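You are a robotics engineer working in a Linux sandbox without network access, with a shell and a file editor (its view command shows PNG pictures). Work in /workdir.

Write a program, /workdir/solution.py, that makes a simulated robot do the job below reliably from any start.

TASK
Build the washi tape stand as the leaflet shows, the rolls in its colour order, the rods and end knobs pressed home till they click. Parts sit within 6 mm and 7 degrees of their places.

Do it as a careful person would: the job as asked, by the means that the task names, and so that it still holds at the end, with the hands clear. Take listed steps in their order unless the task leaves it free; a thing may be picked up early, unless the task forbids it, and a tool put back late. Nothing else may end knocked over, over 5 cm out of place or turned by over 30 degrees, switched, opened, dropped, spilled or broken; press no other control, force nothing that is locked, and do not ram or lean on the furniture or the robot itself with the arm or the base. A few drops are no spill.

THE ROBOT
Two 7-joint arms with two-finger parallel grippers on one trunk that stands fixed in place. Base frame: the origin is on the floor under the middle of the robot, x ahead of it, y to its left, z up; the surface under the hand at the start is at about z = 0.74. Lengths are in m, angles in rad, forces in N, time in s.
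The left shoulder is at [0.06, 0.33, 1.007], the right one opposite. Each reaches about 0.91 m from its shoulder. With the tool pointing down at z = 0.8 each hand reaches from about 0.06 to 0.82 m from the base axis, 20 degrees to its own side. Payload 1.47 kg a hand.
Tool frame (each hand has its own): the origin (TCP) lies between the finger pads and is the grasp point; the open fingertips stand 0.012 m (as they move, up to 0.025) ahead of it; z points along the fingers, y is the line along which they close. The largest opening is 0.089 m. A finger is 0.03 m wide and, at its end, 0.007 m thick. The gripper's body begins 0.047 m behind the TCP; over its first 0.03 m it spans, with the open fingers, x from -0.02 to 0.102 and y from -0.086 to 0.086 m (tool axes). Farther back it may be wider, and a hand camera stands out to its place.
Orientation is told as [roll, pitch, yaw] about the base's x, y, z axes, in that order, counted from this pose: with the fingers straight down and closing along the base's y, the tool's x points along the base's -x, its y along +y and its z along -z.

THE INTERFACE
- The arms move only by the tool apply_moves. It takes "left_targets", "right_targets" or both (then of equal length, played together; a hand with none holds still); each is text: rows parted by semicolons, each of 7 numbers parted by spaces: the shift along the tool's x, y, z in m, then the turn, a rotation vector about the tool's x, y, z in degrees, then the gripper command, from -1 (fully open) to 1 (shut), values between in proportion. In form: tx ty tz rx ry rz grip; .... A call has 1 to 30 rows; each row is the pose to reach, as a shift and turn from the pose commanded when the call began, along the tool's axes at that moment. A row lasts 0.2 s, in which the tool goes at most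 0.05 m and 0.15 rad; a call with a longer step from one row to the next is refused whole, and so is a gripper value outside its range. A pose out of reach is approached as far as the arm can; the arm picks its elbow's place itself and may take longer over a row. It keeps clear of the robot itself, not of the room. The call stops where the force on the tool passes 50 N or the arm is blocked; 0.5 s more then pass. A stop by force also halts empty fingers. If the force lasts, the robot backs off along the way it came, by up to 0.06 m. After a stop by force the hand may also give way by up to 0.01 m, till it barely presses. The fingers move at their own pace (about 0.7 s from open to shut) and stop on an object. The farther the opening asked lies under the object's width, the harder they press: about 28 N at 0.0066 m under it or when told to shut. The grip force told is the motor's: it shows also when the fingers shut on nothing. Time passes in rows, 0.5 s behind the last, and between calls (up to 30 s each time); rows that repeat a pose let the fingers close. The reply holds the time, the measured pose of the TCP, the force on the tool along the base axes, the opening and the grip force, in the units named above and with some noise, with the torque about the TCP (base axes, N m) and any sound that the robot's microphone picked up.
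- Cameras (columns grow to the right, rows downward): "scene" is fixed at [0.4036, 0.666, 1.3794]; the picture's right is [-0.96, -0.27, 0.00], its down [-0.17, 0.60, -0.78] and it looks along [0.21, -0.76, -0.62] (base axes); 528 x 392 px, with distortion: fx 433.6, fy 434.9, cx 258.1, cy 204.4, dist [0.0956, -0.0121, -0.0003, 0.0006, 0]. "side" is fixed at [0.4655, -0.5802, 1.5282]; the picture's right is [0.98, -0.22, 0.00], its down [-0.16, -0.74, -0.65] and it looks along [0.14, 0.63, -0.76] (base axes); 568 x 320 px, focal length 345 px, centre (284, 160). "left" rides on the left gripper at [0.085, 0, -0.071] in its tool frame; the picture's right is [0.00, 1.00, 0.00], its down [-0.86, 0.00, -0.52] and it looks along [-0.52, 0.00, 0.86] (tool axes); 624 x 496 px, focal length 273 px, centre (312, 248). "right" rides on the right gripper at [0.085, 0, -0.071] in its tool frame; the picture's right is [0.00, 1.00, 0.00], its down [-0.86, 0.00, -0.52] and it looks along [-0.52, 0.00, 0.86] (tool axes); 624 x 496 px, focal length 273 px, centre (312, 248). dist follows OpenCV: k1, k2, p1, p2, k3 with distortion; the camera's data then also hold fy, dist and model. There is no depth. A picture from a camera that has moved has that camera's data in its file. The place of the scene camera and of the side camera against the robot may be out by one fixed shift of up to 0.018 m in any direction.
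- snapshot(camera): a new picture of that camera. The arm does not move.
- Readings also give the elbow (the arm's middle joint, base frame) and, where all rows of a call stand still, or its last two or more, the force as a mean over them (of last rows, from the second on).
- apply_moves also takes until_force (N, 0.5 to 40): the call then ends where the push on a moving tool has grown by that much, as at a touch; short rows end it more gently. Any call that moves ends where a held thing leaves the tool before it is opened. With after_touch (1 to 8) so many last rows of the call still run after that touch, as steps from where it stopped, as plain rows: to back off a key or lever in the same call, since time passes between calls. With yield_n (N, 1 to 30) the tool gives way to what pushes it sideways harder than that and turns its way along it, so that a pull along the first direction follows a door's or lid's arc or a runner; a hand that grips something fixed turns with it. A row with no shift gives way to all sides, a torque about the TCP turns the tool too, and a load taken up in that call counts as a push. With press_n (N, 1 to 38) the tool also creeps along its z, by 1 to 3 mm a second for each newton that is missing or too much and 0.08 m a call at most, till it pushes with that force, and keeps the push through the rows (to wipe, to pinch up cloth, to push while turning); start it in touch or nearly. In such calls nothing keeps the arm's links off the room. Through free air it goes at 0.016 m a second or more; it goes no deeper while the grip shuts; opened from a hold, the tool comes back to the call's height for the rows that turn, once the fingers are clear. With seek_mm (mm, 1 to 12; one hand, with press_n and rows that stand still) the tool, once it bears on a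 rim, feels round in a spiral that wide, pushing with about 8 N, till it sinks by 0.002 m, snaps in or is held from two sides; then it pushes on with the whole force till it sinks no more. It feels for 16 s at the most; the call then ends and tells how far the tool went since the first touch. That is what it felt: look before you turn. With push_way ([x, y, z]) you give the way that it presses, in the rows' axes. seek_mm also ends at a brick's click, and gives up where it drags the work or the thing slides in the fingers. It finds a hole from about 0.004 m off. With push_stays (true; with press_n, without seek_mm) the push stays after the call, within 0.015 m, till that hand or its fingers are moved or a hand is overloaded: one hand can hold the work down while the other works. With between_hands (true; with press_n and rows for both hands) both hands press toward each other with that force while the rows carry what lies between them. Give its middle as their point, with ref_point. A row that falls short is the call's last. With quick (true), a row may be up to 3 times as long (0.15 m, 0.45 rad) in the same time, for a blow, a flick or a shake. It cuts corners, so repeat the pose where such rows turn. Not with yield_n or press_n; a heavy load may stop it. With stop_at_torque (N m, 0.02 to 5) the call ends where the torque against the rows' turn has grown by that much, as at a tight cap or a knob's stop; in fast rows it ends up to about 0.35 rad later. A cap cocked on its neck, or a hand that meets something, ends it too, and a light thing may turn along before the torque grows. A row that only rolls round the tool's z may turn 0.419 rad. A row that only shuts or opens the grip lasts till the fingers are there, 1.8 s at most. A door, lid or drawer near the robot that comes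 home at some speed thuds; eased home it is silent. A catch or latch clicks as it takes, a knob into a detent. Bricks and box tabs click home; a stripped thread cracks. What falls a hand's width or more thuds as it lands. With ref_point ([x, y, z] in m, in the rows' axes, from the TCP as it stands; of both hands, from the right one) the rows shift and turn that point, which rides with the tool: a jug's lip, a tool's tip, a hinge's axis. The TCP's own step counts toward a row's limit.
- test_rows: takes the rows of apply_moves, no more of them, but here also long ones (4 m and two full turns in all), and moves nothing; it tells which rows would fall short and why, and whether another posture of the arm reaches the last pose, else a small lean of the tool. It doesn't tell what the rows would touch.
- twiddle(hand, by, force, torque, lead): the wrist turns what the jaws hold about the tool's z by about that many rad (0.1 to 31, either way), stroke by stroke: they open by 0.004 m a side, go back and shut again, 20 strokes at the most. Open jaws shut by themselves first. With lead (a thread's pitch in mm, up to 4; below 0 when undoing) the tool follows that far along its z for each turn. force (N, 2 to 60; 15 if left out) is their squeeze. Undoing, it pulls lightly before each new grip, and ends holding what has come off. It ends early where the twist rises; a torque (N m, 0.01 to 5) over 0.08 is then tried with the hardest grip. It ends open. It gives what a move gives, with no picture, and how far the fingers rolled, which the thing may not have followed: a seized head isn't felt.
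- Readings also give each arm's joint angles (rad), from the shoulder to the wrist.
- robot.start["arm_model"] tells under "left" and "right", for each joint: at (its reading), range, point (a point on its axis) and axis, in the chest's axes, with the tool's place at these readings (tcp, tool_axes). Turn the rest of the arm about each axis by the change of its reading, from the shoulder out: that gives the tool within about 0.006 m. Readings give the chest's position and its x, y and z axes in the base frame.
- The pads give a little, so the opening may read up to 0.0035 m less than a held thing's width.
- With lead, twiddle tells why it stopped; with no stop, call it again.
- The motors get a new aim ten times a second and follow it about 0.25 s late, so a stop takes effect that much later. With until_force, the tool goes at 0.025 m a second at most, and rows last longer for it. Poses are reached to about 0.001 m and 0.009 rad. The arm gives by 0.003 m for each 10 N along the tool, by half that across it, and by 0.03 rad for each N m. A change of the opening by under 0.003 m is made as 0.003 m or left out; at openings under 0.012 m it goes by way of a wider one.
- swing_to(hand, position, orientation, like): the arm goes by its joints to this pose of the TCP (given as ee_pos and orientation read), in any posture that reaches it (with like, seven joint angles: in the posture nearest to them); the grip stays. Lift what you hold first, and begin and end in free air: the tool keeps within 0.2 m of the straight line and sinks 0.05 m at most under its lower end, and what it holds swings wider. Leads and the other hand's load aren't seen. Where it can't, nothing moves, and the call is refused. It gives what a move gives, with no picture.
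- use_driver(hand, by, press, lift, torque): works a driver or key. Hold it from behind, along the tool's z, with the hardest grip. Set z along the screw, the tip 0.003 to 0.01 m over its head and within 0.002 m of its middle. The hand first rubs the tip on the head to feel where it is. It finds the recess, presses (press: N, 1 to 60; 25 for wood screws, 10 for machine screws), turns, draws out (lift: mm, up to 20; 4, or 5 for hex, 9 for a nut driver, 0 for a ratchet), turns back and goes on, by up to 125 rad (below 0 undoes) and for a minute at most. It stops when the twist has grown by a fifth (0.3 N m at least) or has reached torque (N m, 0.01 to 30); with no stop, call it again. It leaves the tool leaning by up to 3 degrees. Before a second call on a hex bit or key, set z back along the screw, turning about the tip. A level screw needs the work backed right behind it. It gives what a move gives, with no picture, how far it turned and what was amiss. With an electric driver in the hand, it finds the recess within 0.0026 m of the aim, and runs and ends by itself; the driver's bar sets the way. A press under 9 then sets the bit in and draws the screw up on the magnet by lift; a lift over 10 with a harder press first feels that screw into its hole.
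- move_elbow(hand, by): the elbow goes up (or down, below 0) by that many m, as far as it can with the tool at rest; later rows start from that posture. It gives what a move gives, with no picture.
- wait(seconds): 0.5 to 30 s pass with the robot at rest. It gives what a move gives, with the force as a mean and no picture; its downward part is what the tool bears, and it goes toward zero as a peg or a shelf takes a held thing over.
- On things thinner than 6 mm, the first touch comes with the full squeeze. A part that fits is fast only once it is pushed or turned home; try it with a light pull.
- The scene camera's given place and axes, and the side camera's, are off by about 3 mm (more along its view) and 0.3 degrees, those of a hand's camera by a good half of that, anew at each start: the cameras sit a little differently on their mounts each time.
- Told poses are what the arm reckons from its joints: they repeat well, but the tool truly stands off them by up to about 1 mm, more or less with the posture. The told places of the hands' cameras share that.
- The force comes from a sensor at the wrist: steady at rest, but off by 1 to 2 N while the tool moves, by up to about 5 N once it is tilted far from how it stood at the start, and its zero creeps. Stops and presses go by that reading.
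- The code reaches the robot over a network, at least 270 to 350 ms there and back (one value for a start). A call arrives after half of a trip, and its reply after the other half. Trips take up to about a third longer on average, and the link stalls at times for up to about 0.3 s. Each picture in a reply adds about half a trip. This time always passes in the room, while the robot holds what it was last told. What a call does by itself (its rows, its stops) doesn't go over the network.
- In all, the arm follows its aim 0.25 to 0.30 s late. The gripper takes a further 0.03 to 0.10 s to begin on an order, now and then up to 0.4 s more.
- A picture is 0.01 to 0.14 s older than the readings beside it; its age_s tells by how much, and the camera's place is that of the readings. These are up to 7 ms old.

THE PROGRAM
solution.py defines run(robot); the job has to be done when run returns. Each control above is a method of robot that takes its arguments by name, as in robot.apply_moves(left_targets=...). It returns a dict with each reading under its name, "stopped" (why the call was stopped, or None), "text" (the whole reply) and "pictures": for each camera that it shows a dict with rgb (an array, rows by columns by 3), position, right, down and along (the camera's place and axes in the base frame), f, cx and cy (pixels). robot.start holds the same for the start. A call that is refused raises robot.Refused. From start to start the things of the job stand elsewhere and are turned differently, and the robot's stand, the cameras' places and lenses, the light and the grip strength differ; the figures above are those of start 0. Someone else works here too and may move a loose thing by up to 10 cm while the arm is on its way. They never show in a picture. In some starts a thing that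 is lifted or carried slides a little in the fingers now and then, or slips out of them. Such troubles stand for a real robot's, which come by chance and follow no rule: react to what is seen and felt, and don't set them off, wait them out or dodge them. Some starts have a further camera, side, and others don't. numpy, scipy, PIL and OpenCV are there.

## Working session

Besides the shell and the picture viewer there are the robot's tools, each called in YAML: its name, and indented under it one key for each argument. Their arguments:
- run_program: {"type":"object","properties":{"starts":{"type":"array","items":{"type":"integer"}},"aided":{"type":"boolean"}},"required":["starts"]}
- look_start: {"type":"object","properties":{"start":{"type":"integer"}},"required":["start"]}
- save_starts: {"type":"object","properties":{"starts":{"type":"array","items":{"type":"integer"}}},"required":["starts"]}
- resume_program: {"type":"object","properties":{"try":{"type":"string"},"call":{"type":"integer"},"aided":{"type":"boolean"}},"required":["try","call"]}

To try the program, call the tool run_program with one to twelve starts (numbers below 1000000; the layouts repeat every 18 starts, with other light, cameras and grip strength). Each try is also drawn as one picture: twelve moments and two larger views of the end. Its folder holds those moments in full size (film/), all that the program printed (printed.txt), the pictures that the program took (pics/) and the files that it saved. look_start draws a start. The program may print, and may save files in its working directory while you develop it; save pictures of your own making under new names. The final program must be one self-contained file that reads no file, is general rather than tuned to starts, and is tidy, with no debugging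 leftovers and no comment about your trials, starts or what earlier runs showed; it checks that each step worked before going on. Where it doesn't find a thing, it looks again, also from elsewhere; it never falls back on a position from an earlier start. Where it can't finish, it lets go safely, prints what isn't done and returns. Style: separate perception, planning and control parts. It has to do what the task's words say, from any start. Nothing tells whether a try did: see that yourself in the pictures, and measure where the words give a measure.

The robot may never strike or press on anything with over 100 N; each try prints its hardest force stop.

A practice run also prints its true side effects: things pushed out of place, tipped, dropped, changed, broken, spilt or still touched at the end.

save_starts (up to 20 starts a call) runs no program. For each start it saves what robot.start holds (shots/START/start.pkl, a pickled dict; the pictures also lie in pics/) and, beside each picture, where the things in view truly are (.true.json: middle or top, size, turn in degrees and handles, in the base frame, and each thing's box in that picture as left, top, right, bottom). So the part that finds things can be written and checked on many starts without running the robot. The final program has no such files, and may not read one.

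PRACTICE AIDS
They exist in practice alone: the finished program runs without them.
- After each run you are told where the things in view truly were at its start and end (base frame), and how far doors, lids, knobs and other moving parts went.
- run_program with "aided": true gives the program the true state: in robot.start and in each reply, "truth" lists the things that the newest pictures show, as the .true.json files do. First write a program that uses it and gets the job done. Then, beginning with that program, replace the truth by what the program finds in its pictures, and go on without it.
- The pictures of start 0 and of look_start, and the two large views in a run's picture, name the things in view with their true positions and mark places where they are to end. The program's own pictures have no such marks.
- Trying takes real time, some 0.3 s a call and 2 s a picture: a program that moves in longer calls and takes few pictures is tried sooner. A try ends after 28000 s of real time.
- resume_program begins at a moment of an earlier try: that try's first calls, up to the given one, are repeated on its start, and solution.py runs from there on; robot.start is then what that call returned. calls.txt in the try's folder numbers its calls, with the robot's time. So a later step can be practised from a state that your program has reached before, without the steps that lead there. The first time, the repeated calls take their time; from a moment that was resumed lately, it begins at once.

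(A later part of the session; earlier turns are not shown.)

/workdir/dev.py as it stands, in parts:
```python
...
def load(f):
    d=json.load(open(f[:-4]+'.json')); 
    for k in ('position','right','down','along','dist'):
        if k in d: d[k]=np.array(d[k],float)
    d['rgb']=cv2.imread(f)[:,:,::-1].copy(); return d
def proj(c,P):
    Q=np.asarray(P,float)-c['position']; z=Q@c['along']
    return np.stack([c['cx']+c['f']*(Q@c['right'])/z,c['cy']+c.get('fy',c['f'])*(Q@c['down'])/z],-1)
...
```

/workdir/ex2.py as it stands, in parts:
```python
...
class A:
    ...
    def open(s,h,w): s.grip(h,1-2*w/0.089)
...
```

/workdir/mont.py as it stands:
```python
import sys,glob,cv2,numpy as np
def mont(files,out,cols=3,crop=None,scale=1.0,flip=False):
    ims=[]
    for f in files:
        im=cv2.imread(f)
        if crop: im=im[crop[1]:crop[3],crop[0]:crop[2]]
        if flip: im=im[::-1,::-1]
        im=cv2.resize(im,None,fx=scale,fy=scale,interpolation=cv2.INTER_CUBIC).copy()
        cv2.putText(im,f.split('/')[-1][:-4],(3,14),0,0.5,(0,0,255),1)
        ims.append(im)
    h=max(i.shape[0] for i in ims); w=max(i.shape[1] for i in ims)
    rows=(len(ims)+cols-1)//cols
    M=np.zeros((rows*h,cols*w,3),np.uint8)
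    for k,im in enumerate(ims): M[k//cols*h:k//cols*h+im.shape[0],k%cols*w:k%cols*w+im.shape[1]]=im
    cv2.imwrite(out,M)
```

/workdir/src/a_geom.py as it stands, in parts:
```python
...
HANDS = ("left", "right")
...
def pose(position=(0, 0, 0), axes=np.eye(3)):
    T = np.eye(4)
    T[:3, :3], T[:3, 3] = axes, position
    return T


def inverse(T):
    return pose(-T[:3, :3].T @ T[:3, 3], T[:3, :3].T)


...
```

run_program:
  starts: [5,7,9,10,11,12,13,14,15,16,17]
  aided: true

```text
start 5: the program ran to its end; ended at 15 s after 13 calls; force stops 0; side effects: none; picture: runs/019_start5/film.png
truly, at the start (base frame, m): upright middle [0.498, 0.014, 0.757], turned 100.0 degrees; washi roll middle [0.662, -0.294, 0.753], turned 178.0 degrees; washi roll middle [0.565, 0.182, 0.756], turned -93.0 degrees; washi roll middle [0.543, -0.352, 0.747], turned -31.0 degrees; washi roll middle [0.633, 0.175, 0.756], turned 1.0 degrees; washi roll middle [0.463, -0.288, 0.754], turned 73.0 degrees; washi roll middle [0.511, 0.291, 0.756], turned -89.0 degrees; washi roll middle [0.668, -0.156, 0.756], turned 44.0 degrees; washi roll middle [0.583, -0.152, 0.756], turned -139.0 degrees; washi roll middle [0.409, -0.074, 0.756], turned -108.0 degrees; long rod middle [0.63, 0.3, 0.809], turned 90.0 degrees; end knob middle [0.45, 0.237, 0.757], turned -55.0 degrees; short rod middle [0.378, 0.086, 0.758], turned -147.0 degrees; end knob middle [0.46, 0.171, 0.757], turned 65.0 degrees; project board middle [0.54, 0.05, 0.752], turned -90.0 degrees; stand base middle [0.6, 0.05, 0.764], turned -90.0 degrees
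truly, at the end (base frame, m): upright middle [0.498, 0.014, 0.757], turned 100.0 degrees; washi roll middle [0.662, -0.294, 0.753], turned 178.0 degrees; washi roll middle [0.565, 0.182, 0.756], turned -93.0 degrees; washi roll middle [0.543, -0.352, 0.747], turned -31.0 degrees; washi roll middle [0.633, 0.175, 0.756], turned 1.0 degrees; washi roll middle [0.463, -0.288, 0.754], turned 73.0 degrees; washi roll middle [0.511, 0.291, 0.756], turned -89.0 degrees; washi roll middle [0.668, -0.156, 0.756], turned 44.0 degrees; washi roll middle [0.583, -0.152, 0.756], turned -139.0 degrees; washi roll middle [0.409, -0.074, 0.756], turned -108.0 degrees; long rod middle [0.63, 0.3, 0.809], turned 90.0 degrees; end knob middle [0.45, 0.237, 0.757], turned -55.0 degrees; short rod middle [0.378, 0.086, 0.758], turned -147.0 degrees; end knob middle [0.46, 0.171, 0.757], turned 65.0 degrees; stand base middle [0.6, 0.05, 0.764], turned -90.0 degrees; project board middle [0.54, 0.05, 0.752], turned -90.0 degrees

start 7: the program ran to its end; ended at 14 s after 13 calls; force stops 0; side effects: none; picture: runs/019_start7/film.png
truly, at the start (base frame, m): upright middle [0.405, 0.001, 0.757], turned -90.0 degrees; washi roll middle [0.53, -0.367, 0.747], turned 66.0 degrees; washi roll middle [0.479, 0.116, 0.756], turned 1.0 degrees; washi roll middle [0.533, -0.269, 0.756], turned 50.0 degrees; washi roll middle [0.58, -0.135, 0.756], turned 90.0 degrees; washi roll middle [0.399, -0.124, 0.756], turned -3.0 degrees; washi roll middle [0.504, 0.189, 0.756], turned 165.0 degrees; washi roll middle [0.644, -0.256, 0.755], turned -46.0 degrees; washi roll middle [0.421, -0.342, 0.753], turned 116.0 degrees; washi roll middle [0.327, -0.11, 0.753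], turned -161.0 degrees; long rod middle [0.58, 0.25, 0.809], turned 90.0 degrees; end knob middle [0.418, 0.225, 0.757], turned -133.0 degrees; short rod middle [0.342, 0.168, 0.761], turned -47.0 degrees; end knob middle [0.404, 0.134, 0.757], turned -105.0 degrees; stand base middle [0.55, 0.0, 0.764], turned -90.0 degrees; project board middle [0.49, 0.0, 0.752], turned -90.0 degrees
truly, at the end (base frame, m): upright middle [0.405, 0.001, 0.757], turned -90.0 degrees; washi roll middle [0.53, -0.367, 0.747], turned 66.0 degrees; washi roll middle [0.479, 0.116, 0.756], turned 1.0 degrees; washi roll middle [0.533, -0.269, 0.756], turned 50.0 degrees; washi roll middle [0.58, -0.135, 0.756], turned 90.0 degrees; washi roll middle [0.399, -0.124, 0.756], turned -3.0 degrees; washi roll middle [0.504, 0.189, 0.756], turned 165.0 degrees; washi roll middle [0.644, -0.256, 0.755], turned -46.0 degrees; washi roll middle [0.421, -0.342, 0.753], turned 116.0 degrees; washi roll middle [0.327, -0.11, 0.753], turned -161.0 degrees; long rod middle [0.58, 0.25, 0.809], turned 90.0 degrees; end knob middle [0.418, 0.225, 0.757], turned -133.0 degrees; short rod middle [0.342, 0.168, 0.761], turned -47.0 degrees; end knob middle [0.404, 0.134, 0.757], turned -105.0 degrees; stand base middle [0.55, 0.0, 0.764], turned -90.0 degrees; project board middle [0.49, 0.0, 0.752], turned -90.0 degrees

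start 9: the program ran to its end; ended at 16 s after 13 calls; force stops 0; side effects: none; picture: runs/019_start9/film.png
truly, at the start (base frame, m): upright middle [0.293, 0.06, 0.757], turned -170.0 degrees; washi roll middle [0.394, -0.282, 0.747], turned -92.0 degrees; washi roll middle [0.414, 0.256, 0.756], turned -105.0 degrees; washi roll middle [0.423, -0.21, 0.756], turned 106.0 degrees; washi roll middle [0.376, -0.114, 0.756], turned -110.0 degrees; washi roll middle [0.261, 0.16, 0.756], turned 22.0 degrees; washi roll middle [0.42, 0.327, 0.756], turned 62.0 degrees; washi roll middle [0.266, -0.188, 0.756], turned 15.0 degrees; washi roll middle [0.3, -0.063, 0.756], turned -16.0 degrees; washi roll middle [0.342, -0.213, 0.756], turned -104.0 degrees; long rod middle [0.48, 0.35, 0.809], turned 90.0 degrees; end knob middle [0.317, 0.355, 0.757], turned 65.0 degrees; short rod middle [0.305, 0.282, 0.761], turned -10.0 degrees; end knob middle [0.297, 0.23, 0.757], turned 74.0 degrees; stand base middle [0.45, 0.1, 0.764], turned -90.0 degrees; project board middle [0.39, 0.1, 0.752], turned -90.0 degrees
truly, at the end (base frame, m): upright middle [0.293, 0.06, 0.757], turned -170.0 degrees; washi roll middle [0.394, -0.282, 0.747], turned -92.0 degrees; washi roll middle [0.414, 0.256, 0.756], turned -105.0 degrees; washi roll middle [0.423, -0.21, 0.756], turned 106.0 degrees; washi roll middle [0.376, -0.114, 0.756], turned -110.0 degrees; washi roll middle [0.261, 0.16, 0.756], turned 22.0 degrees; washi roll middle [0.42, 0.327, 0.756], turned 62.0 degrees; washi roll middle [0.266, -0.188, 0.756], turned 15.0 degrees; washi roll middle [0.3, -0.063, 0.756], turned -16.0 degrees; washi roll middle [0.342, -0.213, 0.756],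 turned -104.0 degrees; long rod middle [0.48, 0.35, 0.809], turned 90.0 degrees; end knob middle [0.317, 0.355, 0.757], turned 65.0 degrees; short rod middle [0.305, 0.282, 0.761], turned -10.0 degrees; end knob middle [0.297, 0.23, 0.757], turned 74.0 degrees; stand base middle [0.45, 0.1, 0.764], turned -90.0 degrees; project board middle [0.39, 0.1, 0.752], turned -90.0 degrees

start 10: the program ran to its end; ended at 16 s after 13 calls; force stops 0; side effects: none; picture: runs/019_start10/film.png
truly, at the start (base frame, m): upright middle [0.305, 0.001, 0.757], turned -90.0 degrees; washi roll middle [0.507, -0.335, 0.755], turned -162.0 degrees; washi roll middle [0.432, 0.126, 0.756], turned 145.0 degrees; washi roll middle [0.414, -0.274, 0.756], turned 1.0 degrees; washi roll middle [0.48, -0.135, 0.756], turned 90.0 degrees; washi roll middle [0.27, -0.13, 0.756], turned -98.0 degrees; washi roll middle [0.38, 0.21, 0.756], turned 10.0 degrees; washi roll middle [0.527, -0.217, 0.756], turned -166.0 degrees; washi roll middle [0.396, -0.14, 0.756], turned -30.0 degrees; washi roll middle [0.307, -0.329, 0.756], turned 141.0 degrees; long rod middle [0.48, 0.25, 0.809], turned 90.0 degrees; end knob middle [0.295, 0.23, 0.757], turned 90.0 degrees; short rod middle [0.53, 0.076, 0.761], turned 75.0 degrees; end knob middle [0.295, 0.155, 0.757], turned 90.0 degrees; stand base middle [0.45, 0.0, 0.764], turned -90.0 degrees; project board middle [0.39, 0.0, 0.752], turned -90.0 degrees
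truly, at the end (base frame, m): upright middle [0.305, 0.001, 0.757], turned -90.0 degrees; washi roll middle [0.507, -0.335, 0.755], turned -162.0 degrees; washi roll middle [0.432, 0.126, 0.756], turned 145.0 degrees; washi roll middle [0.414, -0.274, 0.756], turned 1.0 degrees; washi roll middle [0.48, -0.135, 0.756], turned 90.0 degrees; washi roll middle [0.27, -0.13, 0.756], turned -98.0 degrees; washi roll middle [0.38, 0.21, 0.756], turned 10.0 degrees; washi roll middle [0.527, -0.217, 0.756], turned -166.0 degrees; washi roll middle [0.396, -0.14, 0.756], turned -30.0 degrees; washi roll middle [0.307, -0.329, 0.756], turned 141.0 degrees; long rod middle [0.48, 0.25, 0.809], turned 90.0 degrees; end knob middle [0.295, 0.23, 0.757], turned 90.0 degrees; short rod middle [0.53, 0.076, 0.761], turned 75.0 degrees; end knob middle [0.295, 0.155, 0.757], turned 90.0 degrees; stand base middle [0.45, 0.0, 0.764], turned -90.0 degrees; project board middle [0.39, 0.0, 0.752], turned -90.0 degrees

start 11: the program ran to its end; ended at 15 s after 13 calls; force stops 0; side effects: none; picture: runs/019_start11/film.png
truly, at the start (base frame, m): upright middle [0.355, 0.051, 0.757], turned -90.0 degrees; washi roll middle [0.517, -0.322, 0.747], turned -127.0 degrees; washi roll middle [0.436, 0.171, 0.756], turned -6.0 degrees; washi roll middle [0.433, -0.289, 0.754], turned -92.0 degrees; washi roll middle [0.53, -0.085, 0.756], turned 90.0 degrees; washi roll middle [0.334, -0.242, 0.756], turned 4.0 degrees; washi roll middle [0.281, 0.3, 0.754], turned -116.0 degrees; washi roll middle [0.459, -0.162, 0.756], turned -169.0 degrees; washi roll middle [0.346, -0.073, 0.756], turned 167.0 degrees; washi roll middle [0.287, 0.053, 0.756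], turned 79.0 degrees; long rod middle [0.53, 0.3, 0.809], turned 90.0 degrees; end knob middle [0.369, 0.265, 0.757], turned -172.0 degrees; short rod middle [0.566, 0.257, 0.761], turned 15.0 degrees; end knob middle [0.359, 0.165, 0.757], turned 18.0 degrees; stand base middle [0.5, 0.05, 0.764], turned -90.0 degrees; project board middle [0.44, 0.05, 0.752], turned -90.0 degrees
truly, at the end (base frame, m): upright middle [0.355, 0.051, 0.757], turned -90.0 degrees; washi roll middle [0.517, -0.322, 0.747], turned -127.0 degrees; washi roll middle [0.436, 0.171, 0.756], turned -6.0 degrees; washi roll middle [0.433, -0.289, 0.754], turned -92.0 degrees; washi roll middle [0.53, -0.085, 0.756], turned 90.0 degrees; washi roll middle [0.334, -0.242, 0.756], turned 4.0 degrees; washi roll middle [0.281, 0.3, 0.754], turned -116.0 degrees; washi roll middle [0.459, -0.162, 0.756], turned -169.0 degrees; washi roll middle [0.346, -0.073, 0.756], turned 167.0 degrees; washi roll middle [0.287, 0.053, 0.756], turned 79.0 degrees; long rod middle [0.53, 0.3, 0.809], turned 90.0 degrees; end knob middle [0.369, 0.265, 0.757], turned -172.0 degrees; short rod middle [0.566, 0.257, 0.761], turned 15.0 degrees; end knob middle [0.359, 0.165, 0.757], turned 18.0 degrees; stand base middle [0.5, 0.05, 0.764], turned -90.0 degrees; project board middle [0.44, 0.05, 0.752], turned -90.0 degrees

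start 12: the program ran to its end; ended at 14 s after 13 calls; force stops 0; side effects: none; picture: runs/019_start12/film.png
truly, at the start (base frame, m): upright middle [0.305, 0.001, 0.757], turned -90.0 degrees; washi roll middle [0.476, -0.344, 0.753], turned 149.0 degrees; washi roll middle [0.536, 0.112, 0.756], turned 94.0 degrees; washi roll middle [0.374, -0.284, 0.756], turned -152.0 degrees; washi roll middle [0.297, -0.135, 0.756], turned -139.0 degrees; washi roll middle [0.513, -0.129, 0.756], turned 45.0 degrees; washi roll middle [0.418, 0.233, 0.756], turned 105.0 degrees; washi roll middle [0.443, -0.218, 0.756], turned 7.0 degrees; washi roll middle [0.231, -0.248, 0.754], turned -52.0 degrees; washi roll middle [0.429, -0.126, 0.756], turned 115.0 degrees; long rod middle [0.48, 0.25, 0.809], turned 90.0 degrees; end knob middle [0.295, 0.23, 0.757], turned 90.0 degrees; short rod middle [0.53, 0.199, 0.761], turned -90.0 degrees; end knob middle [0.295, 0.155, 0.757], turned 90.0 degrees; stand base middle [0.45, 0.0, 0.764], turned -90.0 degrees; project board middle [0.39, 0.0, 0.752], turned -90.0 degrees
truly, at the end (base frame, m): upright middle [0.305, 0.001, 0.757], turned -90.0 degrees; washi roll middle [0.476, -0.344, 0.753], turned 149.0 degrees; washi roll middle [0.536, 0.112, 0.756], turned 94.0 degrees; washi roll middle [0.374, -0.284, 0.756], turned -152.0 degrees; washi roll middle [0.297, -0.135, 0.756], turned -139.0 degrees; washi roll middle [0.513, -0.129, 0.756], turned 45.0 degrees; washi roll middle [0.418, 0.233, 0.756], turned 105.0 degrees; washi roll middle [0.443, -0.218, 0.756], turned 7.0 degrees; washi roll middle [0.231, -0.248, 0.754], turned -52.0 degrees; washi roll middle [0.429, -0.126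, 0.756], turned 115.0 degrees; long rod middle [0.48, 0.25, 0.809], turned 90.0 degrees; end knob middle [0.295, 0.23, 0.757], turned 90.0 degrees; short rod middle [0.53, 0.199, 0.761], turned -90.0 degrees; end knob middle [0.295, 0.155, 0.757], turned 90.0 degrees; stand base middle [0.45, 0.0, 0.764], turned -90.0 degrees; project board middle [0.39, 0.0, 0.752], turned -90.0 degrees

start 13: the program ran to its end; ended at 15 s after 13 calls; force stops 0; side effects: none; picture: runs/019_start13/film.png
truly, at the start (base frame, m): upright middle [0.405, 0.11, 0.757], turned -86.0 degrees; washi roll middle [0.433, -0.286, 0.747], turned -138.0 degrees; washi roll middle [0.415, 0.264, 0.756], turned 68.0 degrees; washi roll middle [0.491, -0.179, 0.756], turned -6.0 degrees; washi roll middle [0.53, -0.035, 0.756], turned 90.0 degrees; washi roll middle [0.599, -0.183, 0.754], turned -25.0 degrees; washi roll middle [0.301, 0.334, 0.756], turned -136.0 degrees; washi roll middle [0.388, -0.019, 0.756], turned -37.0 degrees; washi roll middle [0.287, 0.123, 0.756], turned -56.0 degrees; washi roll middle [0.404, -0.191, 0.756], turned -112.0 degrees; long rod middle [0.53, 0.35, 0.809], turned 90.0 degrees; end knob middle [0.365, 0.337, 0.757], turned 86.0 degrees; short rod middle [0.451, -0.014, 0.761], turned 29.0 degrees; end knob middle [0.345, 0.255, 0.757], turned 90.0 degrees; stand base middle [0.5, 0.1, 0.764], turned -90.0 degrees; project board middle [0.44, 0.1, 0.752], turned -90.0 degrees
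truly, at the end (base frame, m): upright middle [0.405, 0.11, 0.757], turned -86.0 degrees; washi roll middle [0.433, -0.286, 0.747], turned -138.0 degrees; washi roll middle [0.415, 0.264, 0.756], turned 68.0 degrees; washi roll middle [0.491, -0.179, 0.756], turned -6.0 degrees; washi roll middle [0.53, -0.035, 0.756], turned 90.0 degrees; washi roll middle [0.599, -0.183, 0.754], turned -25.0 degrees; washi roll middle [0.301, 0.334, 0.756], turned -136.0 degrees; washi roll middle [0.388, -0.019, 0.756], turned -37.0 degrees; washi roll middle [0.287, 0.123, 0.756], turned -56.0 degrees; washi roll middle [0.404, -0.191, 0.756], turned -112.0 degrees; long rod middle [0.53, 0.35, 0.809], turned 90.0 degrees; end knob middle [0.365, 0.337, 0.757], turned 86.0 degrees; short rod middle [0.451, -0.014, 0.761], turned 29.0 degrees; end knob middle [0.345, 0.255, 0.757], turned 90.0 degrees; stand base middle [0.5, 0.1, 0.764], turned -90.0 degrees; project board middle [0.44, 0.1, 0.752], turned -90.0 degrees

start 14: the program ran to its end; ended at 14 s after 13 calls; force stops 0; side effects: none; picture: runs/019_start14/film.png
truly, at the start (base frame, m): upright middle [0.355, 0.101, 0.757], turned -90.0 degrees; washi roll middle [0.557, -0.238, 0.754], turned 120.0 degrees; washi roll middle [0.282, 0.233, 0.754], turned 112.0 degrees; washi roll middle [0.444, -0.225, 0.756], turned -4.0 degrees; washi roll middle [0.533, -0.075, 0.756], turned 37.0 degrees; washi roll middle [0.518, 0.243, 0.756], turned -84.0 degrees; washi roll middle [0.601, 0.415, 0.754], turned 151.0 degrees; washi roll middle [0.325, -0.21, 0.756], turned -120.0 degrees; washi roll middle [0.411, -0.116, 0.756], turned -74.0 degrees; washi roll middle [0.527, -0.146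, 0.756], turned 95.0 degrees; long rod middle [0.53, 0.35, 0.809], turned 90.0 degrees; end knob middle [0.345, 0.33, 0.757], turned 90.0 degrees; short rod middle [0.61, 0.248, 0.752], turned -19.0 degrees; end knob middle [0.345, 0.255, 0.757], turned 90.0 degrees; stand base middle [0.5, 0.1, 0.764], turned -90.0 degrees; project board middle [0.44, 0.1, 0.752], turned -90.0 degrees
truly, at the end (base frame, m): upright middle [0.355, 0.101, 0.757], turned -90.0 degrees; washi roll middle [0.557, -0.238, 0.754], turned 120.0 degrees; washi roll middle [0.282, 0.233, 0.754], turned 112.0 degrees; washi roll middle [0.444, -0.225, 0.756], turned -4.0 degrees; washi roll middle [0.533, -0.075, 0.756], turned 37.0 degrees; washi roll middle [0.518, 0.243, 0.756], turned -84.0 degrees; washi roll middle [0.601, 0.415, 0.754], turned 151.0 degrees; washi roll middle [0.325, -0.21, 0.756], turned -120.0 degrees; washi roll middle [0.411, -0.116, 0.756], turned -74.0 degrees; washi roll middle [0.527, -0.146, 0.756], turned 95.0 degrees; long rod middle [0.53, 0.35, 0.809], turned 90.0 degrees; end knob middle [0.345, 0.33, 0.757], turned 90.0 degrees; short rod middle [0.61, 0.248, 0.752], turned -19.0 degrees; end knob middle [0.345, 0.255, 0.757], turned 90.0 degrees; stand base middle [0.5, 0.1, 0.764], turned -90.0 degrees; project board middle [0.44, 0.1, 0.752], turned -90.0 degrees

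start 15: the program ran to its end; ended at 14 s after 13 calls; force stops 0; side effects: none; picture: runs/019_start15/film.png
truly, at the start (base frame, m): upright middle [0.355, 0.074, 0.757], turned -91.0 degrees; washi roll middle [0.465, -0.165, 0.756], turned 144.0 degrees; washi roll middle [0.43, 0.285, 0.756], turned 50.0 degrees; washi roll middle [0.559, -0.232, 0.747], turned 151.0 degrees; washi roll middle [0.416, -0.083, 0.756], turned 33.0 degrees; washi roll middle [0.28, 0.303, 0.754], turned 34.0 degrees; washi roll middle [0.449, 0.401, 0.756], turned -167.0 degrees; washi roll middle [0.575, -0.092, 0.756], turned 35.0 degrees; washi roll middle [0.295, 0.21, 0.756], turned 86.0 degrees; washi roll middle [0.345, -0.062, 0.756], turned -167.0 degrees; long rod middle [0.53, 0.4, 0.809], turned 90.0 degrees; end knob middle [0.345, 0.38, 0.757], turned 90.0 degrees; short rod middle [0.57, 0.456, 0.761], turned -60.0 degrees; end knob middle [0.345, 0.305, 0.757], turned 90.0 degrees; stand base middle [0.5, 0.15, 0.764], turned -90.0 degrees; project board middle [0.44, 0.15, 0.752], turned -90.0 degrees
truly, at the end (base frame, m): upright middle [0.355, 0.074, 0.757], turned -91.0 degrees; washi roll middle [0.465, -0.165, 0.756], turned 144.0 degrees; washi roll middle [0.43, 0.285, 0.756], turned 50.0 degrees; washi roll middle [0.559, -0.232, 0.747], turned 151.0 degrees; washi roll middle [0.416, -0.083, 0.756], turned 33.0 degrees; washi roll middle [0.28, 0.303, 0.754], turned 34.0 degrees; washi roll middle [0.449, 0.401, 0.756], turned -167.0 degrees; washi roll middle [0.575, -0.092, 0.756], turned 35.0 degrees; washi roll middle [0.295, 0.21, 0.756], turned 86.0 degrees; washi roll middle [0.345, -0.062, 0.756], turned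 -167.0 degrees; long rod middle [0.53, 0.4, 0.809], turned 90.0 degrees; end knob middle [0.345, 0.38, 0.757], turned 90.0 degrees; short rod middle [0.57, 0.456, 0.761], turned -60.0 degrees; end knob middle [0.345, 0.305, 0.757], turned 90.0 degrees; stand base middle [0.5, 0.15, 0.764], turned -90.0 degrees; project board middle [0.44, 0.15, 0.752], turned -90.0 degrees

start 16: the program ran to its end; ended at 15 s after 13 calls; force stops 0; side effects: none; picture: runs/019_start16/film.png
truly, at the start (base frame, m): upright middle [0.308, -0.012, 0.757], turned 5.0 degrees; washi roll middle [0.376, -0.378, 0.747], turned -177.0 degrees; washi roll middle [0.38, 0.135, 0.756], turned 50.0 degrees; washi roll middle [0.39, -0.285, 0.756], turned -70.0 degrees; washi roll middle [0.528, -0.3, 0.756], turned 179.0 degrees; washi roll middle [0.258, 0.077, 0.756], turned -53.0 degrees; washi roll middle [0.229, 0.277, 0.754], turned -34.0 degrees; washi roll middle [0.253, -0.299, 0.756], turned 113.0 degrees; washi roll middle [0.23, -0.092, 0.754], turned -11.0 degrees; washi roll middle [0.39, -0.21, 0.756], turned -110.0 degrees; long rod middle [0.48, 0.25, 0.809], turned 90.0 degrees; end knob middle [0.307, 0.215, 0.757], turned 109.0 degrees; short rod middle [0.527, 0.232, 0.761], turned 119.0 degrees; end knob middle [0.295, 0.155, 0.757], turned 90.0 degrees; stand base middle [0.45, 0.0, 0.764], turned -90.0 degrees; project board middle [0.39, 0.0, 0.752], turned -90.0 degrees
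truly, at the end (base frame, m): upright middle [0.308, -0.012, 0.757], turned 5.0 degrees; washi roll middle [0.376, -0.378, 0.747], turned -177.0 degrees; washi roll middle [0.38, 0.135, 0.756], turned 50.0 degrees; washi roll middle [0.39, -0.285, 0.756], turned -70.0 degrees; washi roll middle [0.528, -0.3, 0.756], turned 179.0 degrees; washi roll middle [0.258, 0.077, 0.756], turned -53.0 degrees; washi roll middle [0.229, 0.277, 0.754], turned -34.0 degrees; washi roll middle [0.253, -0.299, 0.756], turned 113.0 degrees; washi roll middle [0.23, -0.092, 0.754], turned -11.0 degrees; washi roll middle [0.39, -0.21, 0.756], turned -110.0 degrees; long rod middle [0.48, 0.25, 0.809], turned 90.0 degrees; end knob middle [0.307, 0.215, 0.757], turned 109.0 degrees; short rod middle [0.527, 0.232, 0.761], turned 119.0 degrees; end knob middle [0.295, 0.155, 0.757], turned 90.0 degrees; stand base middle [0.45, 0.0, 0.764], turned -90.0 degrees; project board middle [0.39, 0.0, 0.752], turned -90.0 degrees

start 17: the program ran to its end; ended at 17 s after 13 calls; force stops 0; side effects: none; picture: runs/019_start17/film.png
truly, at the start (base frame, m): upright middle [0.425, 0.153, 0.757], turned -177.0 degrees; washi roll middle [0.617, -0.194, 0.753], turned -139.0 degrees; washi roll middle [0.419, 0.354, 0.756], turned 17.0 degrees; washi roll middle [0.54, -0.135, 0.756], turned -70.0 degrees; washi roll middle [0.679, -0.066, 0.756], turned 142.0 degrees; washi roll middle [0.618, 0.026, 0.756], turned -61.0 degrees; washi roll middle [0.378, 0.444, 0.753], turned 148.0 degrees; washi roll middle [0.436, -0.187, 0.755], turned -179.0 degrees; washi roll middle [0.412, -0.002, 0.756], turned 151.0 degrees; washi roll middle [0.487, -0.021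, 0.756], turned 80.0 degrees; long rod middle [0.63, 0.4, 0.809], turned 90.0 degrees; end knob middle [0.524, 0.397, 0.757], turned -43.0 degrees; short rod middle [0.687, 0.287, 0.761], turned 13.0 degrees; end knob middle [0.438, 0.286, 0.757], turned -174.0 degrees; project board middle [0.54, 0.15, 0.752], turned -90.0 degrees; stand base middle [0.6, 0.15, 0.764], turned -90.0 degrees
truly, at the end (base frame, m): upright middle [0.425, 0.153, 0.757], turned -177.0 degrees; washi roll middle [0.617, -0.194, 0.753], turned -139.0 degrees; washi roll middle [0.419, 0.354, 0.756], turned 17.0 degrees; washi roll middle [0.54, -0.135, 0.756], turned -70.0 degrees; washi roll middle [0.679, -0.066, 0.756], turned 142.0 degrees; washi roll middle [0.618, 0.026, 0.756], turned -61.0 degrees; washi roll middle [0.378, 0.444, 0.753], turned 148.0 degrees; washi roll middle [0.436, -0.187, 0.755], turned -179.0 degrees; washi roll middle [0.412, -0.002, 0.756], turned 151.0 degrees; washi roll middle [0.487, -0.021, 0.756], turned 80.0 degrees; long rod middle [0.63, 0.4, 0.809], turned 90.0 degrees; end knob middle [0.524, 0.397, 0.757], turned -43.0 degrees; short rod middle [0.687, 0.287, 0.761], turned 13.0 degrees; end knob middle [0.438, 0.286, 0.757], turned -174.0 degrees; stand base middle [0.6, 0.15, 0.764], turned -90.0 degrees; project board middle [0.54, 0.15, 0.752], turned -90.0 degrees
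```

```bash
cd /workdir; mkdir -p data; for i in $(seq 0 17); do f=$(ls runs/01[89]_start$i/survey.pkl 2>/dev/null| tail -1); cp $f data/survey$i.pkl; done; ls data; python -c "
from mont import *
import glob
mont(sorted(glob.glob('runs/018_start2/pics/0[0-9][1-9]_*t.png')+glob.glob('runs/018_start2/pics/010_*t.png')),'v/a.png',3,None,0.85,True)
"
```

```text
survey0.pkl
survey1.pkl
survey10.pkl
survey11.pkl
survey12.pkl
survey13.pkl
survey14.pkl
survey15.pkl
survey16.pkl
survey17.pkl
survey2.pkl
survey3.pkl
survey4.pkl
survey5.pkl
survey6.pkl
survey7.pkl
survey8.pkl
survey9.pkl
```

View /workdir/v/a.png

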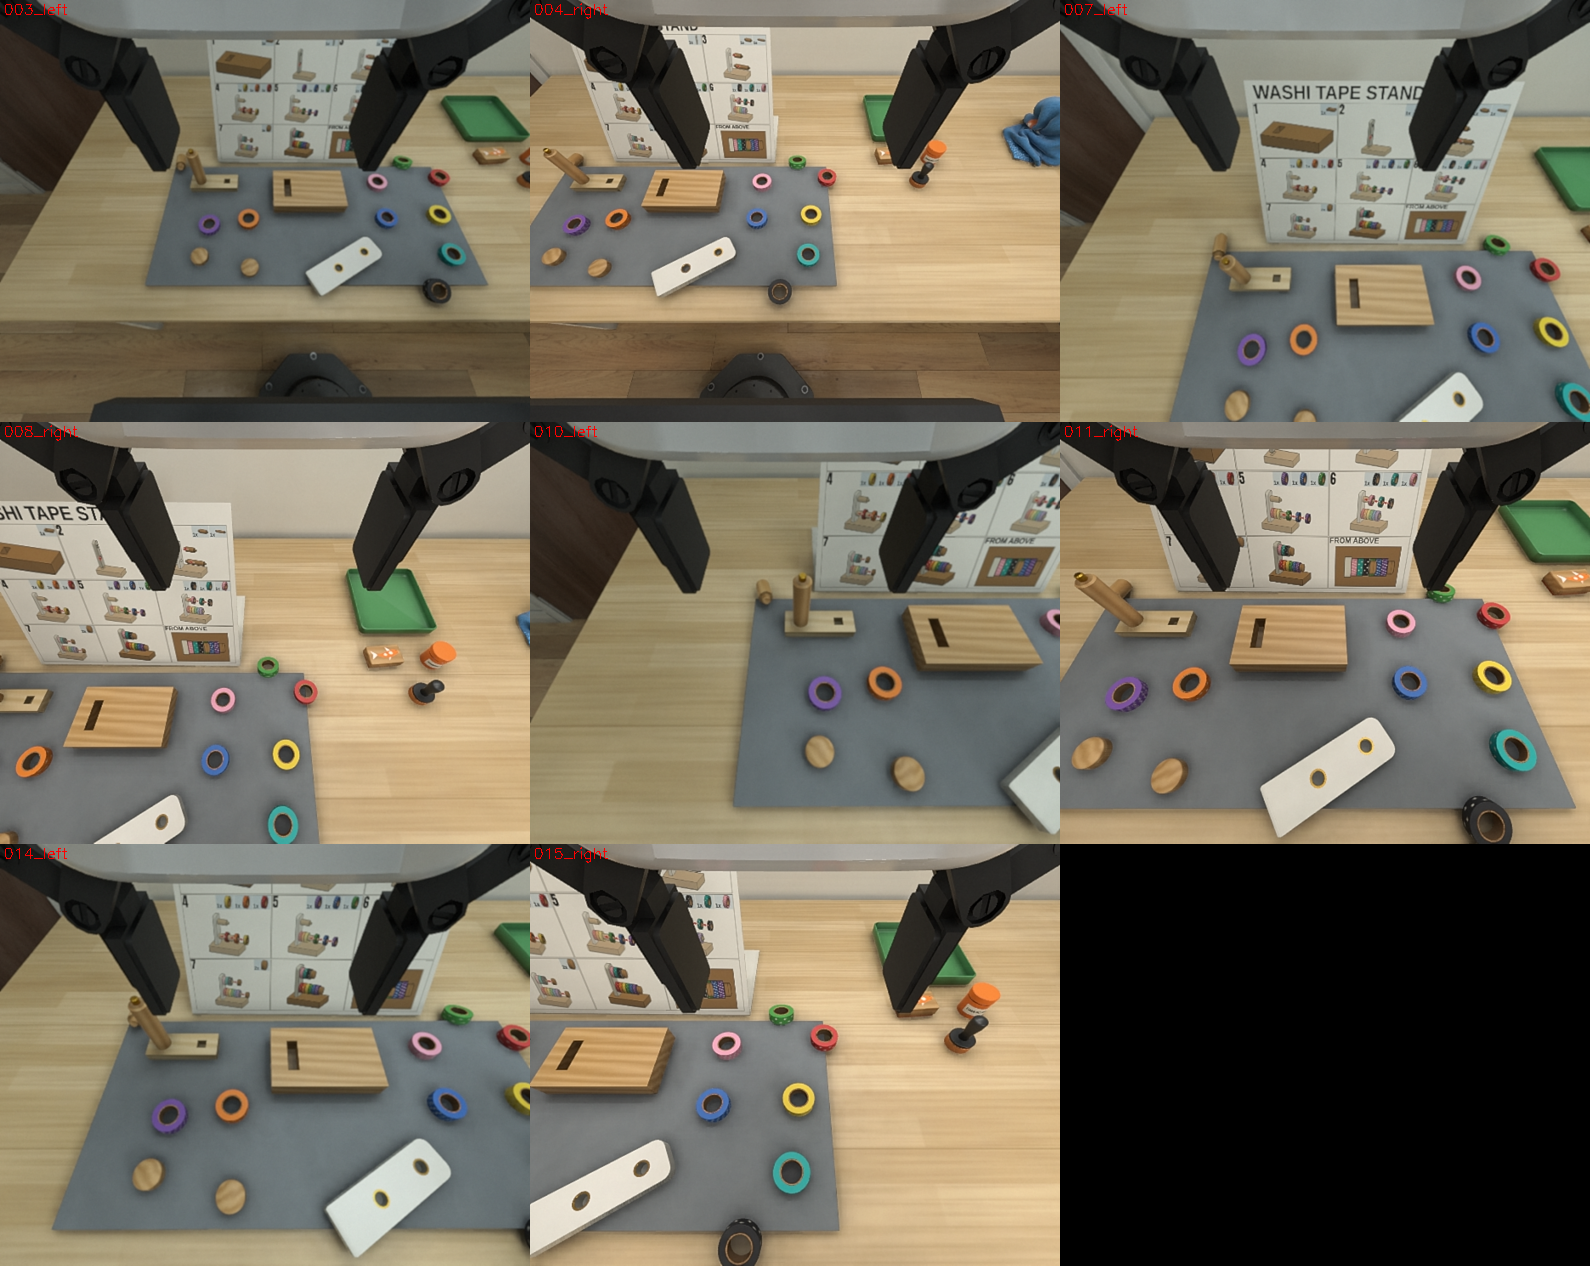

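```bash
cd /workdir; cat > t1.py <<'EOF'
import pickle,numpy as np,cv2
np.set_printoptions(precision=2,suppress=True,linewidth=200)
exec(open('src/a_geom.py').read())
for i in (0,3,10):
    log,truth=pickle.load(open(f'data/survey{i}.pkl','rb'))
    for h in HANDS:
        print(i,h,[ (inverse(T)@pose(p['position'],np.array([p['right'],p['down'],p['along']]).T))[:3,3]*1000 for hh,T,p in log if hh==h])
print({k:v for k,v in log[0][2].items() if k!='rgb'})
ims=[]
for i in (2,10):
    log,truth=pickle.load(open(f'data/survey{i}.pkl','rb'))
    p=[p for h,T,p in log if h=='right'][-1]
    im=p['rgb'][285:496,0:312][:,:,::-1].astype(np.float32)
    im=(255*(im/255)**0.5).astype(np.uint8)
    ims.append(cv2.resize(im,None,fx=3,fy=3,interpolation=cv2.INTER_CUBIC))
cv2.imwrite('v/a.png',np.vstack(ims))
EOF
python t1.py
```

```text
0 left [array([ 84.7,  -0.2, -69.7]), array([ 85.3,  -0.3, -69.7]), array([ 85. ,  -0.1, -69.6]), array([ 85.1,   0.1, -69.6])]
0 right [array([ 84.96,  -0.3 , -72.37]), array([ 86.14,  -0.4 , -72.13]), array([ 85.29,  -0.61, -72.06]), array([ 85.54,  -0.31, -71.83])]
3 left [array([ 84.36,   0.2 , -69.77]), array([ 85.48,  -0.47, -69.26]), array([ 85.35,  -0.37, -69.87]), array([ 85.12,   0.04, -69.54])]
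3 right [array([ 85.3 ,   0.07, -71.8 ]), array([ 85.9 ,  -0.03, -71.7 ]), array([ 85.24,  -0.5 , -71.83]), array([ 85.46,   0.26, -71.67])]
10 left [array([ 85.2,  -0.1, -69.6]), array([ 85.04,   0.2 , -69.43]), array([ 85.06,  -0.4 , -69.87]), array([ 85.26,  -0.3 , -69.57])]
10 right [array([ 85.06,   0.17, -72.17]), array([ 85.32,  -0.1 , -71.54]), array([ 85.35,  -0.23, -72.53]), array([ 85.52,   0.6 , -72.34])]
{'position': array([0.24, 0.2 , 1.2 ]), 'right': array([-0.,  1., -0.]), 'down': array([0.86, 0.  , 0.52]), 'along': array([ 0.52, -0.  , -0.86]), 'f': 272.9, 'cx': 312.0, 'cy': 248.0, 'age_s': 0.039}
```

View /workdir/v/a.png

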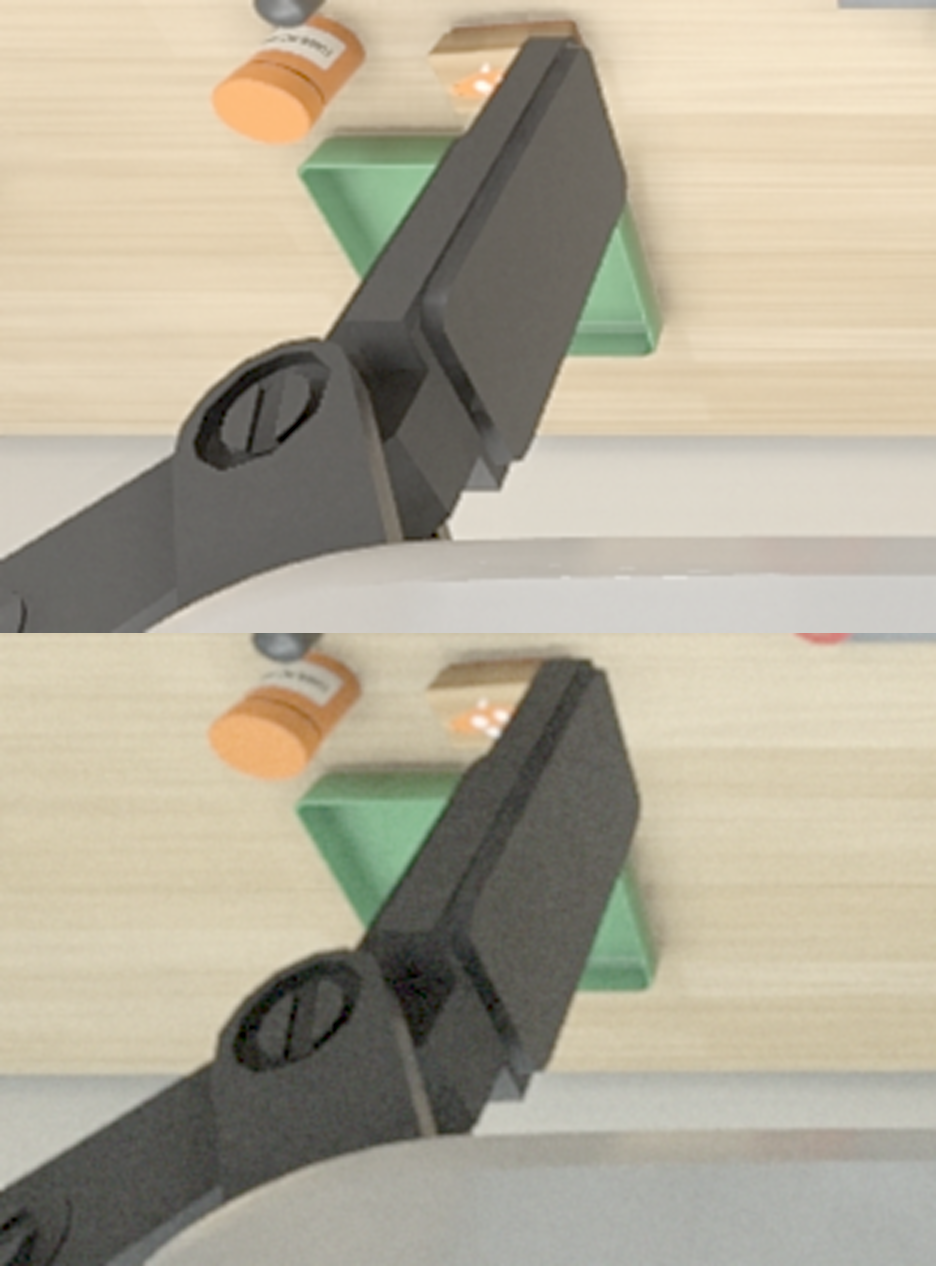

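```bash
cd /workdir; python - <<'EOF'
import json,glob,numpy as np
for f in sorted(glob.glob('runs/005_start10/pics/*_right.json'))+sorted(glob.glob('runs/016_start10/pics/13*_right.json')):
    d=json.load(open(f)); print(f[-14:],d['position'],d['along'],d['right'])
EOF
grep right runs/005_start10/printed.txt | cut -c1-120 | head -20
```

```text
000_right.json [0.4805, -0.2924, 1.0751] [0.519, -0.0025, -0.8548] [0.0, 1.0, -0.0029]
011_right.json [0.3642, -0.2203, 1.1013] [0.5196, -0.0022, -0.8544] [0.0, 1.0, -0.0027]
017_right.json [0.4294, -0.3026, 1.1024] [0.1197, 0.5027, -0.8561] [-0.9723, 0.2336, 0.0012]
020_right.json [0.4294, -0.3026, 1.1024] [0.1197, 0.5027, -0.8561] [-0.9723, 0.2336, 0.0012]
024_right.json [0.4294, -0.3026, 1.1024] [0.1197, 0.5027, -0.8561] [-0.9723, 0.2336, 0.0012]
027_right.json [0.4294, -0.3026, 1.1024] [0.1197, 0.5027, -0.8561] [-0.9723, 0.2336, 0.0012]
031_right.json [0.4294, -0.3026, 1.1024] [0.1197, 0.5027, -0.8561] [-0.9723, 0.2336, 0.0012]
034_right.json [0.4294, -0.3026, 1.1024] [0.1197, 0.5027, -0.8561] [-0.9723, 0.2336, 0.0012]
131_right.json [0.3949, -0.1355, 0.8887] [0.0003, 0.2386, -0.9711] [1.0, -0.0052, -0.0009]
133_right.json [0.395, -0.1355, 0.8888] [0.0006, 0.2387, -0.9711] [1.0, -0.0051, -0.0006]
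136_right.json [0.3947, -0.1361, 0.9892] [0.0007, 0.2376, -0.9713] [1.0, -0.0054, -0.0006]
2.1 right [0.4499, -0.2203, 1.0298] [-0.002, -0.003, 0.0] F [-0.1, 0.0, -0.4] T [-0.01, -0.01, 0.0] o 0.0888 0.1 q [1.70
right_ee_pos: [0.4501, -0.2205, 1.0297]
right_orientation: [-0.002, -0.003, 0.0]
right_ft_force: [-0.1, 0.0, -0.1]
right_torque: [0.0, -0.01, 0.0]
right_opening: 0.0888
right_gripper_force: 0.1
right_joint angles: [1.705, -0.733, -1.072, 2.077, -0.634, 1.489, -2.316]
right_elbow: [0.129, -0.5, 1.242]
16.5 right [0.45, -0.2205, 1.0298] [-0.002, -0.003, 0.0] F [0.0, 0.0, 0.1] T [0.0, 0.0, 0.0] o 0.0 22.5 q [1.705, -0.733
21.0 right [0.4498, -0.2202, 1.0293] [0.003, -0.003, 1.326] F [0.0, -0.1, 0.0] T [0.01, 0.0, 0.0] o 0.0 22.5 q [2.717, -
23.1 right [0.4498, -0.2201, 1.0303] [0.001, 0.0, 1.335] F [-0.1, -0.2, -0.1] T [0.02, -0.02, 0.0] o 0.0181 0.0 q [2.717
25.4 right [0.4498, -0.22, 1.0303] [0.001, 0.0, 1.335] F [-0.1, -0.2, 0.0] T [0.04, -0.02, 0.0] o 0.0307 0.1 q [2.717, -
27.8 right [0.4498, -0.22, 1.0303] [0.001, 0.0, 1.335] F [0.0, -0.2, -0.1] T [0.03, 0.0, 0.0] o 0.0448 0.0 q [2.717, -1.
30.3 right [0.4498, -0.22, 1.0303] [0.001, 0.0, 1.335] F [-0.1, -0.1, 0.0] T [0.01, -0.02, 0.0] o 0.0581 0.0 q [2.717, -
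32.6 right [0.4498, -0.2201, 1.0303] [0.001, 0.0, 1.335] F [0.1, -0.2, 0.2] T [0.03, 0.01, 0.0] o 0.0707 0.1 q [2.717, -
35.1 right [0.4498, -0.22, 1.0303] [0.001, 0.0, 1.335] F [-0.1, -0.1, 0.0] T [0.02, -0.02, 0.0] o 0.0888 0.1 q [2.717, -
right_ee_pos: [0.4498, -0.2201, 1.0303]
right_orientation: [0.001, 0.0, 1.335]
right_ft_force: [0.0, -0.3, -0.2]
```

```bash
cd /workdir; cat > t2.py <<'EOF'
import pickle,numpy as np,cv2
np.set_printoptions(precision=2,suppress=True,linewidth=200)
exec(open('src/a_geom.py').read())
from dev import proj
rows={}
def samp(p,P):
    uv=proj(p,P)-0.5
    if (uv[:,1]>285).any() or (uv<2).any() or (uv[:,0]>620).any(): return None
    return np.median(p['rgb'][uv[:,1].round().astype(int),uv[:,0].round().astype(int)].astype(float),0)
an=np.linspace(0,6.28,24)[:,None]; circ=np.hstack([np.cos(an),np.sin(an),0*an])
for i in range(18):
    log,truth=pickle.load(open(f'data/survey{i}.pkl','rb'))
    b=np.array([t for t in truth if t['name']=='stand base'][0]['centre'])
    bs=[]
    for h,T,p in log:
        g=np.array([[x,y,0.749] for x in np.arange(-0.19,0.08,0.01) for y in np.arange(-0.3,0.3,0.01)])+[b[0],b[1],0]
        uv=(proj(p,g)-0.5).round().astype(int); ok=(uv[:,1]<285)&(uv>=0).all(1)&(uv[:,0]<624)
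        if ok.sum()<100: continue
        B=np.median(p['rgb'][uv[ok,1],uv[ok,0]].astype(float),0); bs.append((h[0],B))
        def add(k,c):
            if c is not None: rows.setdefault(k,[]).append(c/B)
        for t in truth:
            c=np.array(t['centre'])
            if t['name']=='washi roll' and t['tilt']==0:
                add('roll',samp(p,c+[0,0,0.0075]+0.018*circ))
            if t['name']=='end knob': add('knob',samp(p,c+[0,0,0.007]+0.008*circ))
            if t['name']=='upright': add('upright',samp(p,c+[0,0,0.008]+0.018*circ))
            if t['name']=='stand base': add('base',samp(p,c+[0,0,0.016]+0.025*circ))
            if t['name']=='short rod': add('rod',samp(p,c+0.006*circ))
        add('table',samp(p,np.array([b[0]-0.1,b[1]+0.4,0.74])+0.025*circ))
        add('table',samp(p,np.array([b[0]-0.24,b[1]+0.1,0.74])+0.01*circ))
        add('holder',samp(p,np.array([b[0]+0.03,b[1]+0.22,0.765])+0.008*circ))
    print(i,[ (h,tuple(int(v) for v in B)) for h,B in bs if h=='l'][:4:3],[ (h,tuple(int(v) for v in B)) for h,B in bs if h=='r'][:4:3])
def hsv(a): 
    return cv2.cvtColor(np.array(a,np.float32)[None],cv2.COLOR_RGB2HSV)[0]
for k,a in rows.items():
    H=hsv(a)
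    if k!='roll': print(k,len(a),np.percentile(H,[2,50,98],axis=0).T.ravel())
    else:
        for lo,hi in ((-12,12),(12,38),(38,70),(70,150),(150,195),(195,245),(245,300),(300,348)):
            m=((H[:,0]-lo)%360<hi-lo)&(H[:,2]>0.72)
            G=H[m]; G[:,0]=(G[:,0]-lo)%360+lo
            print(lo,m.sum(),np.percentile(G,[2,50,98],axis=0).T.ravel(),np.median(np.array(a)[m],0))
        m=H[:,2]<=0.72; print('black',m.sum(),np.percentile(H[m],[2,50,98],axis=0).T.ravel(),np.median(np.array(a)[m],0))
EOF
python t2.py
```

```text
0 [('l', (103, 116, 121)), ('l', (101, 112, 114))] [('r', (95, 98, 97)), ('r', (106, 110, 103))]
1 [('l', (121, 123, 116)), ('l', (123, 126, 117))] [('r', (131, 135, 125)), ('r', (129, 135, 123))]
2 [('l', (92, 100, 99)), ('l', (104, 113, 112))] [('r', (117, 118, 113)), ('r', (120, 122, 117))]
3 [('l', (131, 134, 135)), ('l', (131, 134, 133))] [('r', (138, 141, 139)), ('r', (135, 138, 134))]
4 [('l', (160, 168, 161)), ('l', (172, 179, 172))] [('r', (122, 125, 119)), ('r', (142, 145, 136))]
5 [('l', (133, 137, 134)), ('l', (129, 133, 126))] [('r', (121, 125, 122)), ('r', (123, 128, 120))]
6 [('l', (96, 99, 99)), ('l', (95, 98, 96))] [('r', (102, 109, 111)), ('r', (117, 128, 128))]
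7 [('l', (95, 99, 97)), ('l', (104, 109, 105))] [('r', (106, 112, 107)), ('r', (123, 130, 126))]
8 [('l', (146, 144, 138)), ('l', (145, 143, 135))] [('r', (128, 123, 114)), ('r', (127, 122, 111))]
9 [('l', (115, 121, 120)), ('l', (134, 142, 139))] [('r', (118, 126, 122)), ('r', (123, 132, 126))]
10 [('l', (90, 94, 90)), ('l', (93, 97, 93))] [('r', (104, 112, 109)), ('r', (107, 116, 111))]
11 [('l', (104, 104, 92)), ('l', (104, 103, 91))] [('r', (111, 109, 99)), ('r', (104, 103, 92))]
12 [('l', (117, 115, 108)), ('l', (119, 117, 110))] [('r', (108, 104, 99)), ('r', (106, 104, 96))]
13 [('l', (95, 97, 90)), ('l', (96, 98, 90))] [('r', (98, 103, 96)), ('r', (99, 106, 97))]
14 [('l', (91, 100, 102)), ('l', (89, 98, 98))] [('r', (99, 104, 102)), ('r', (101, 106, 102))]
15 [('l', (94, 96, 93)), ('l', (99, 101, 96))] [('r', (97, 104, 99)), ('r', (103, 110, 105))]
16 [('l', (128, 130, 124)), ('l', (130, 132, 121))] [('r', (117, 119, 109)), ('r', (136, 140, 127))]
17 [('l', (116, 119, 115)), ('l', (112, 115, 107))] [('r', (118, 119, 118)), ('r', (110, 111, 107))]
upright 118 [  2.83  28.01 345.06   0.03   0.06   0.09   1.67   1.94   2.13]
-12 58 [-3.38  0.96  5.3   0.28  0.59  0.63  1.61  1.78  2.03] [1.78 0.75 0.74]
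12 91 [21.49 24.06 29.94  0.61  0.69  0.76  1.44  1.92  2.09] [1.92 1.12 0.59]
38 77 [45.21 47.28 57.36  0.49  0.64  0.7   1.67  2.06  2.32] [2.06 1.81 0.76]
70 82 [100.55 114.24 122.54   0.33   0.42   0.46   1.12   1.39   1.52] [0.87 1.39 0.82]
150 65 [175.39 178.9  186.26   0.43   0.61   0.67   1.27   1.42   1.58] [0.56 1.41 1.4 ]
195 77 [215.57 220.06 225.48   0.38   0.55   0.62   1.3    1.56   1.74] [0.7  0.98 1.56]
245 75 [264.29 270.62 281.65   0.25   0.44   0.51   1.03   1.34   1.53] [1.05 0.74 1.34]
300 72 [306.25 338.9  345.35   0.05   0.3    0.34   1.06   2.01   2.3 ] [2.01 1.43 1.65]
black 68 [  2.18 283.87 355.76   0.02   0.05   0.12   0.54   0.61   0.7 ] [0.61 0.58 0.59]
knob 200 [28.29 31.48 33.17  0.41  0.46  0.5   1.35  1.58  1.73]
table 101 [31.57 33.74 36.63  0.29  0.36  0.4   1.32  1.54  1.8 ]
rod 79 [28.1  31.15 33.32  0.42  0.47  0.53  1.24  1.48  1.72]
base 132 [27.98 31.15 33.85  0.36  0.43  0.48  1.55  1.69  1.87]
holder 105 [29.88 34.33 38.48  0.27  0.32  0.35  1.5   1.66  1.85]
```

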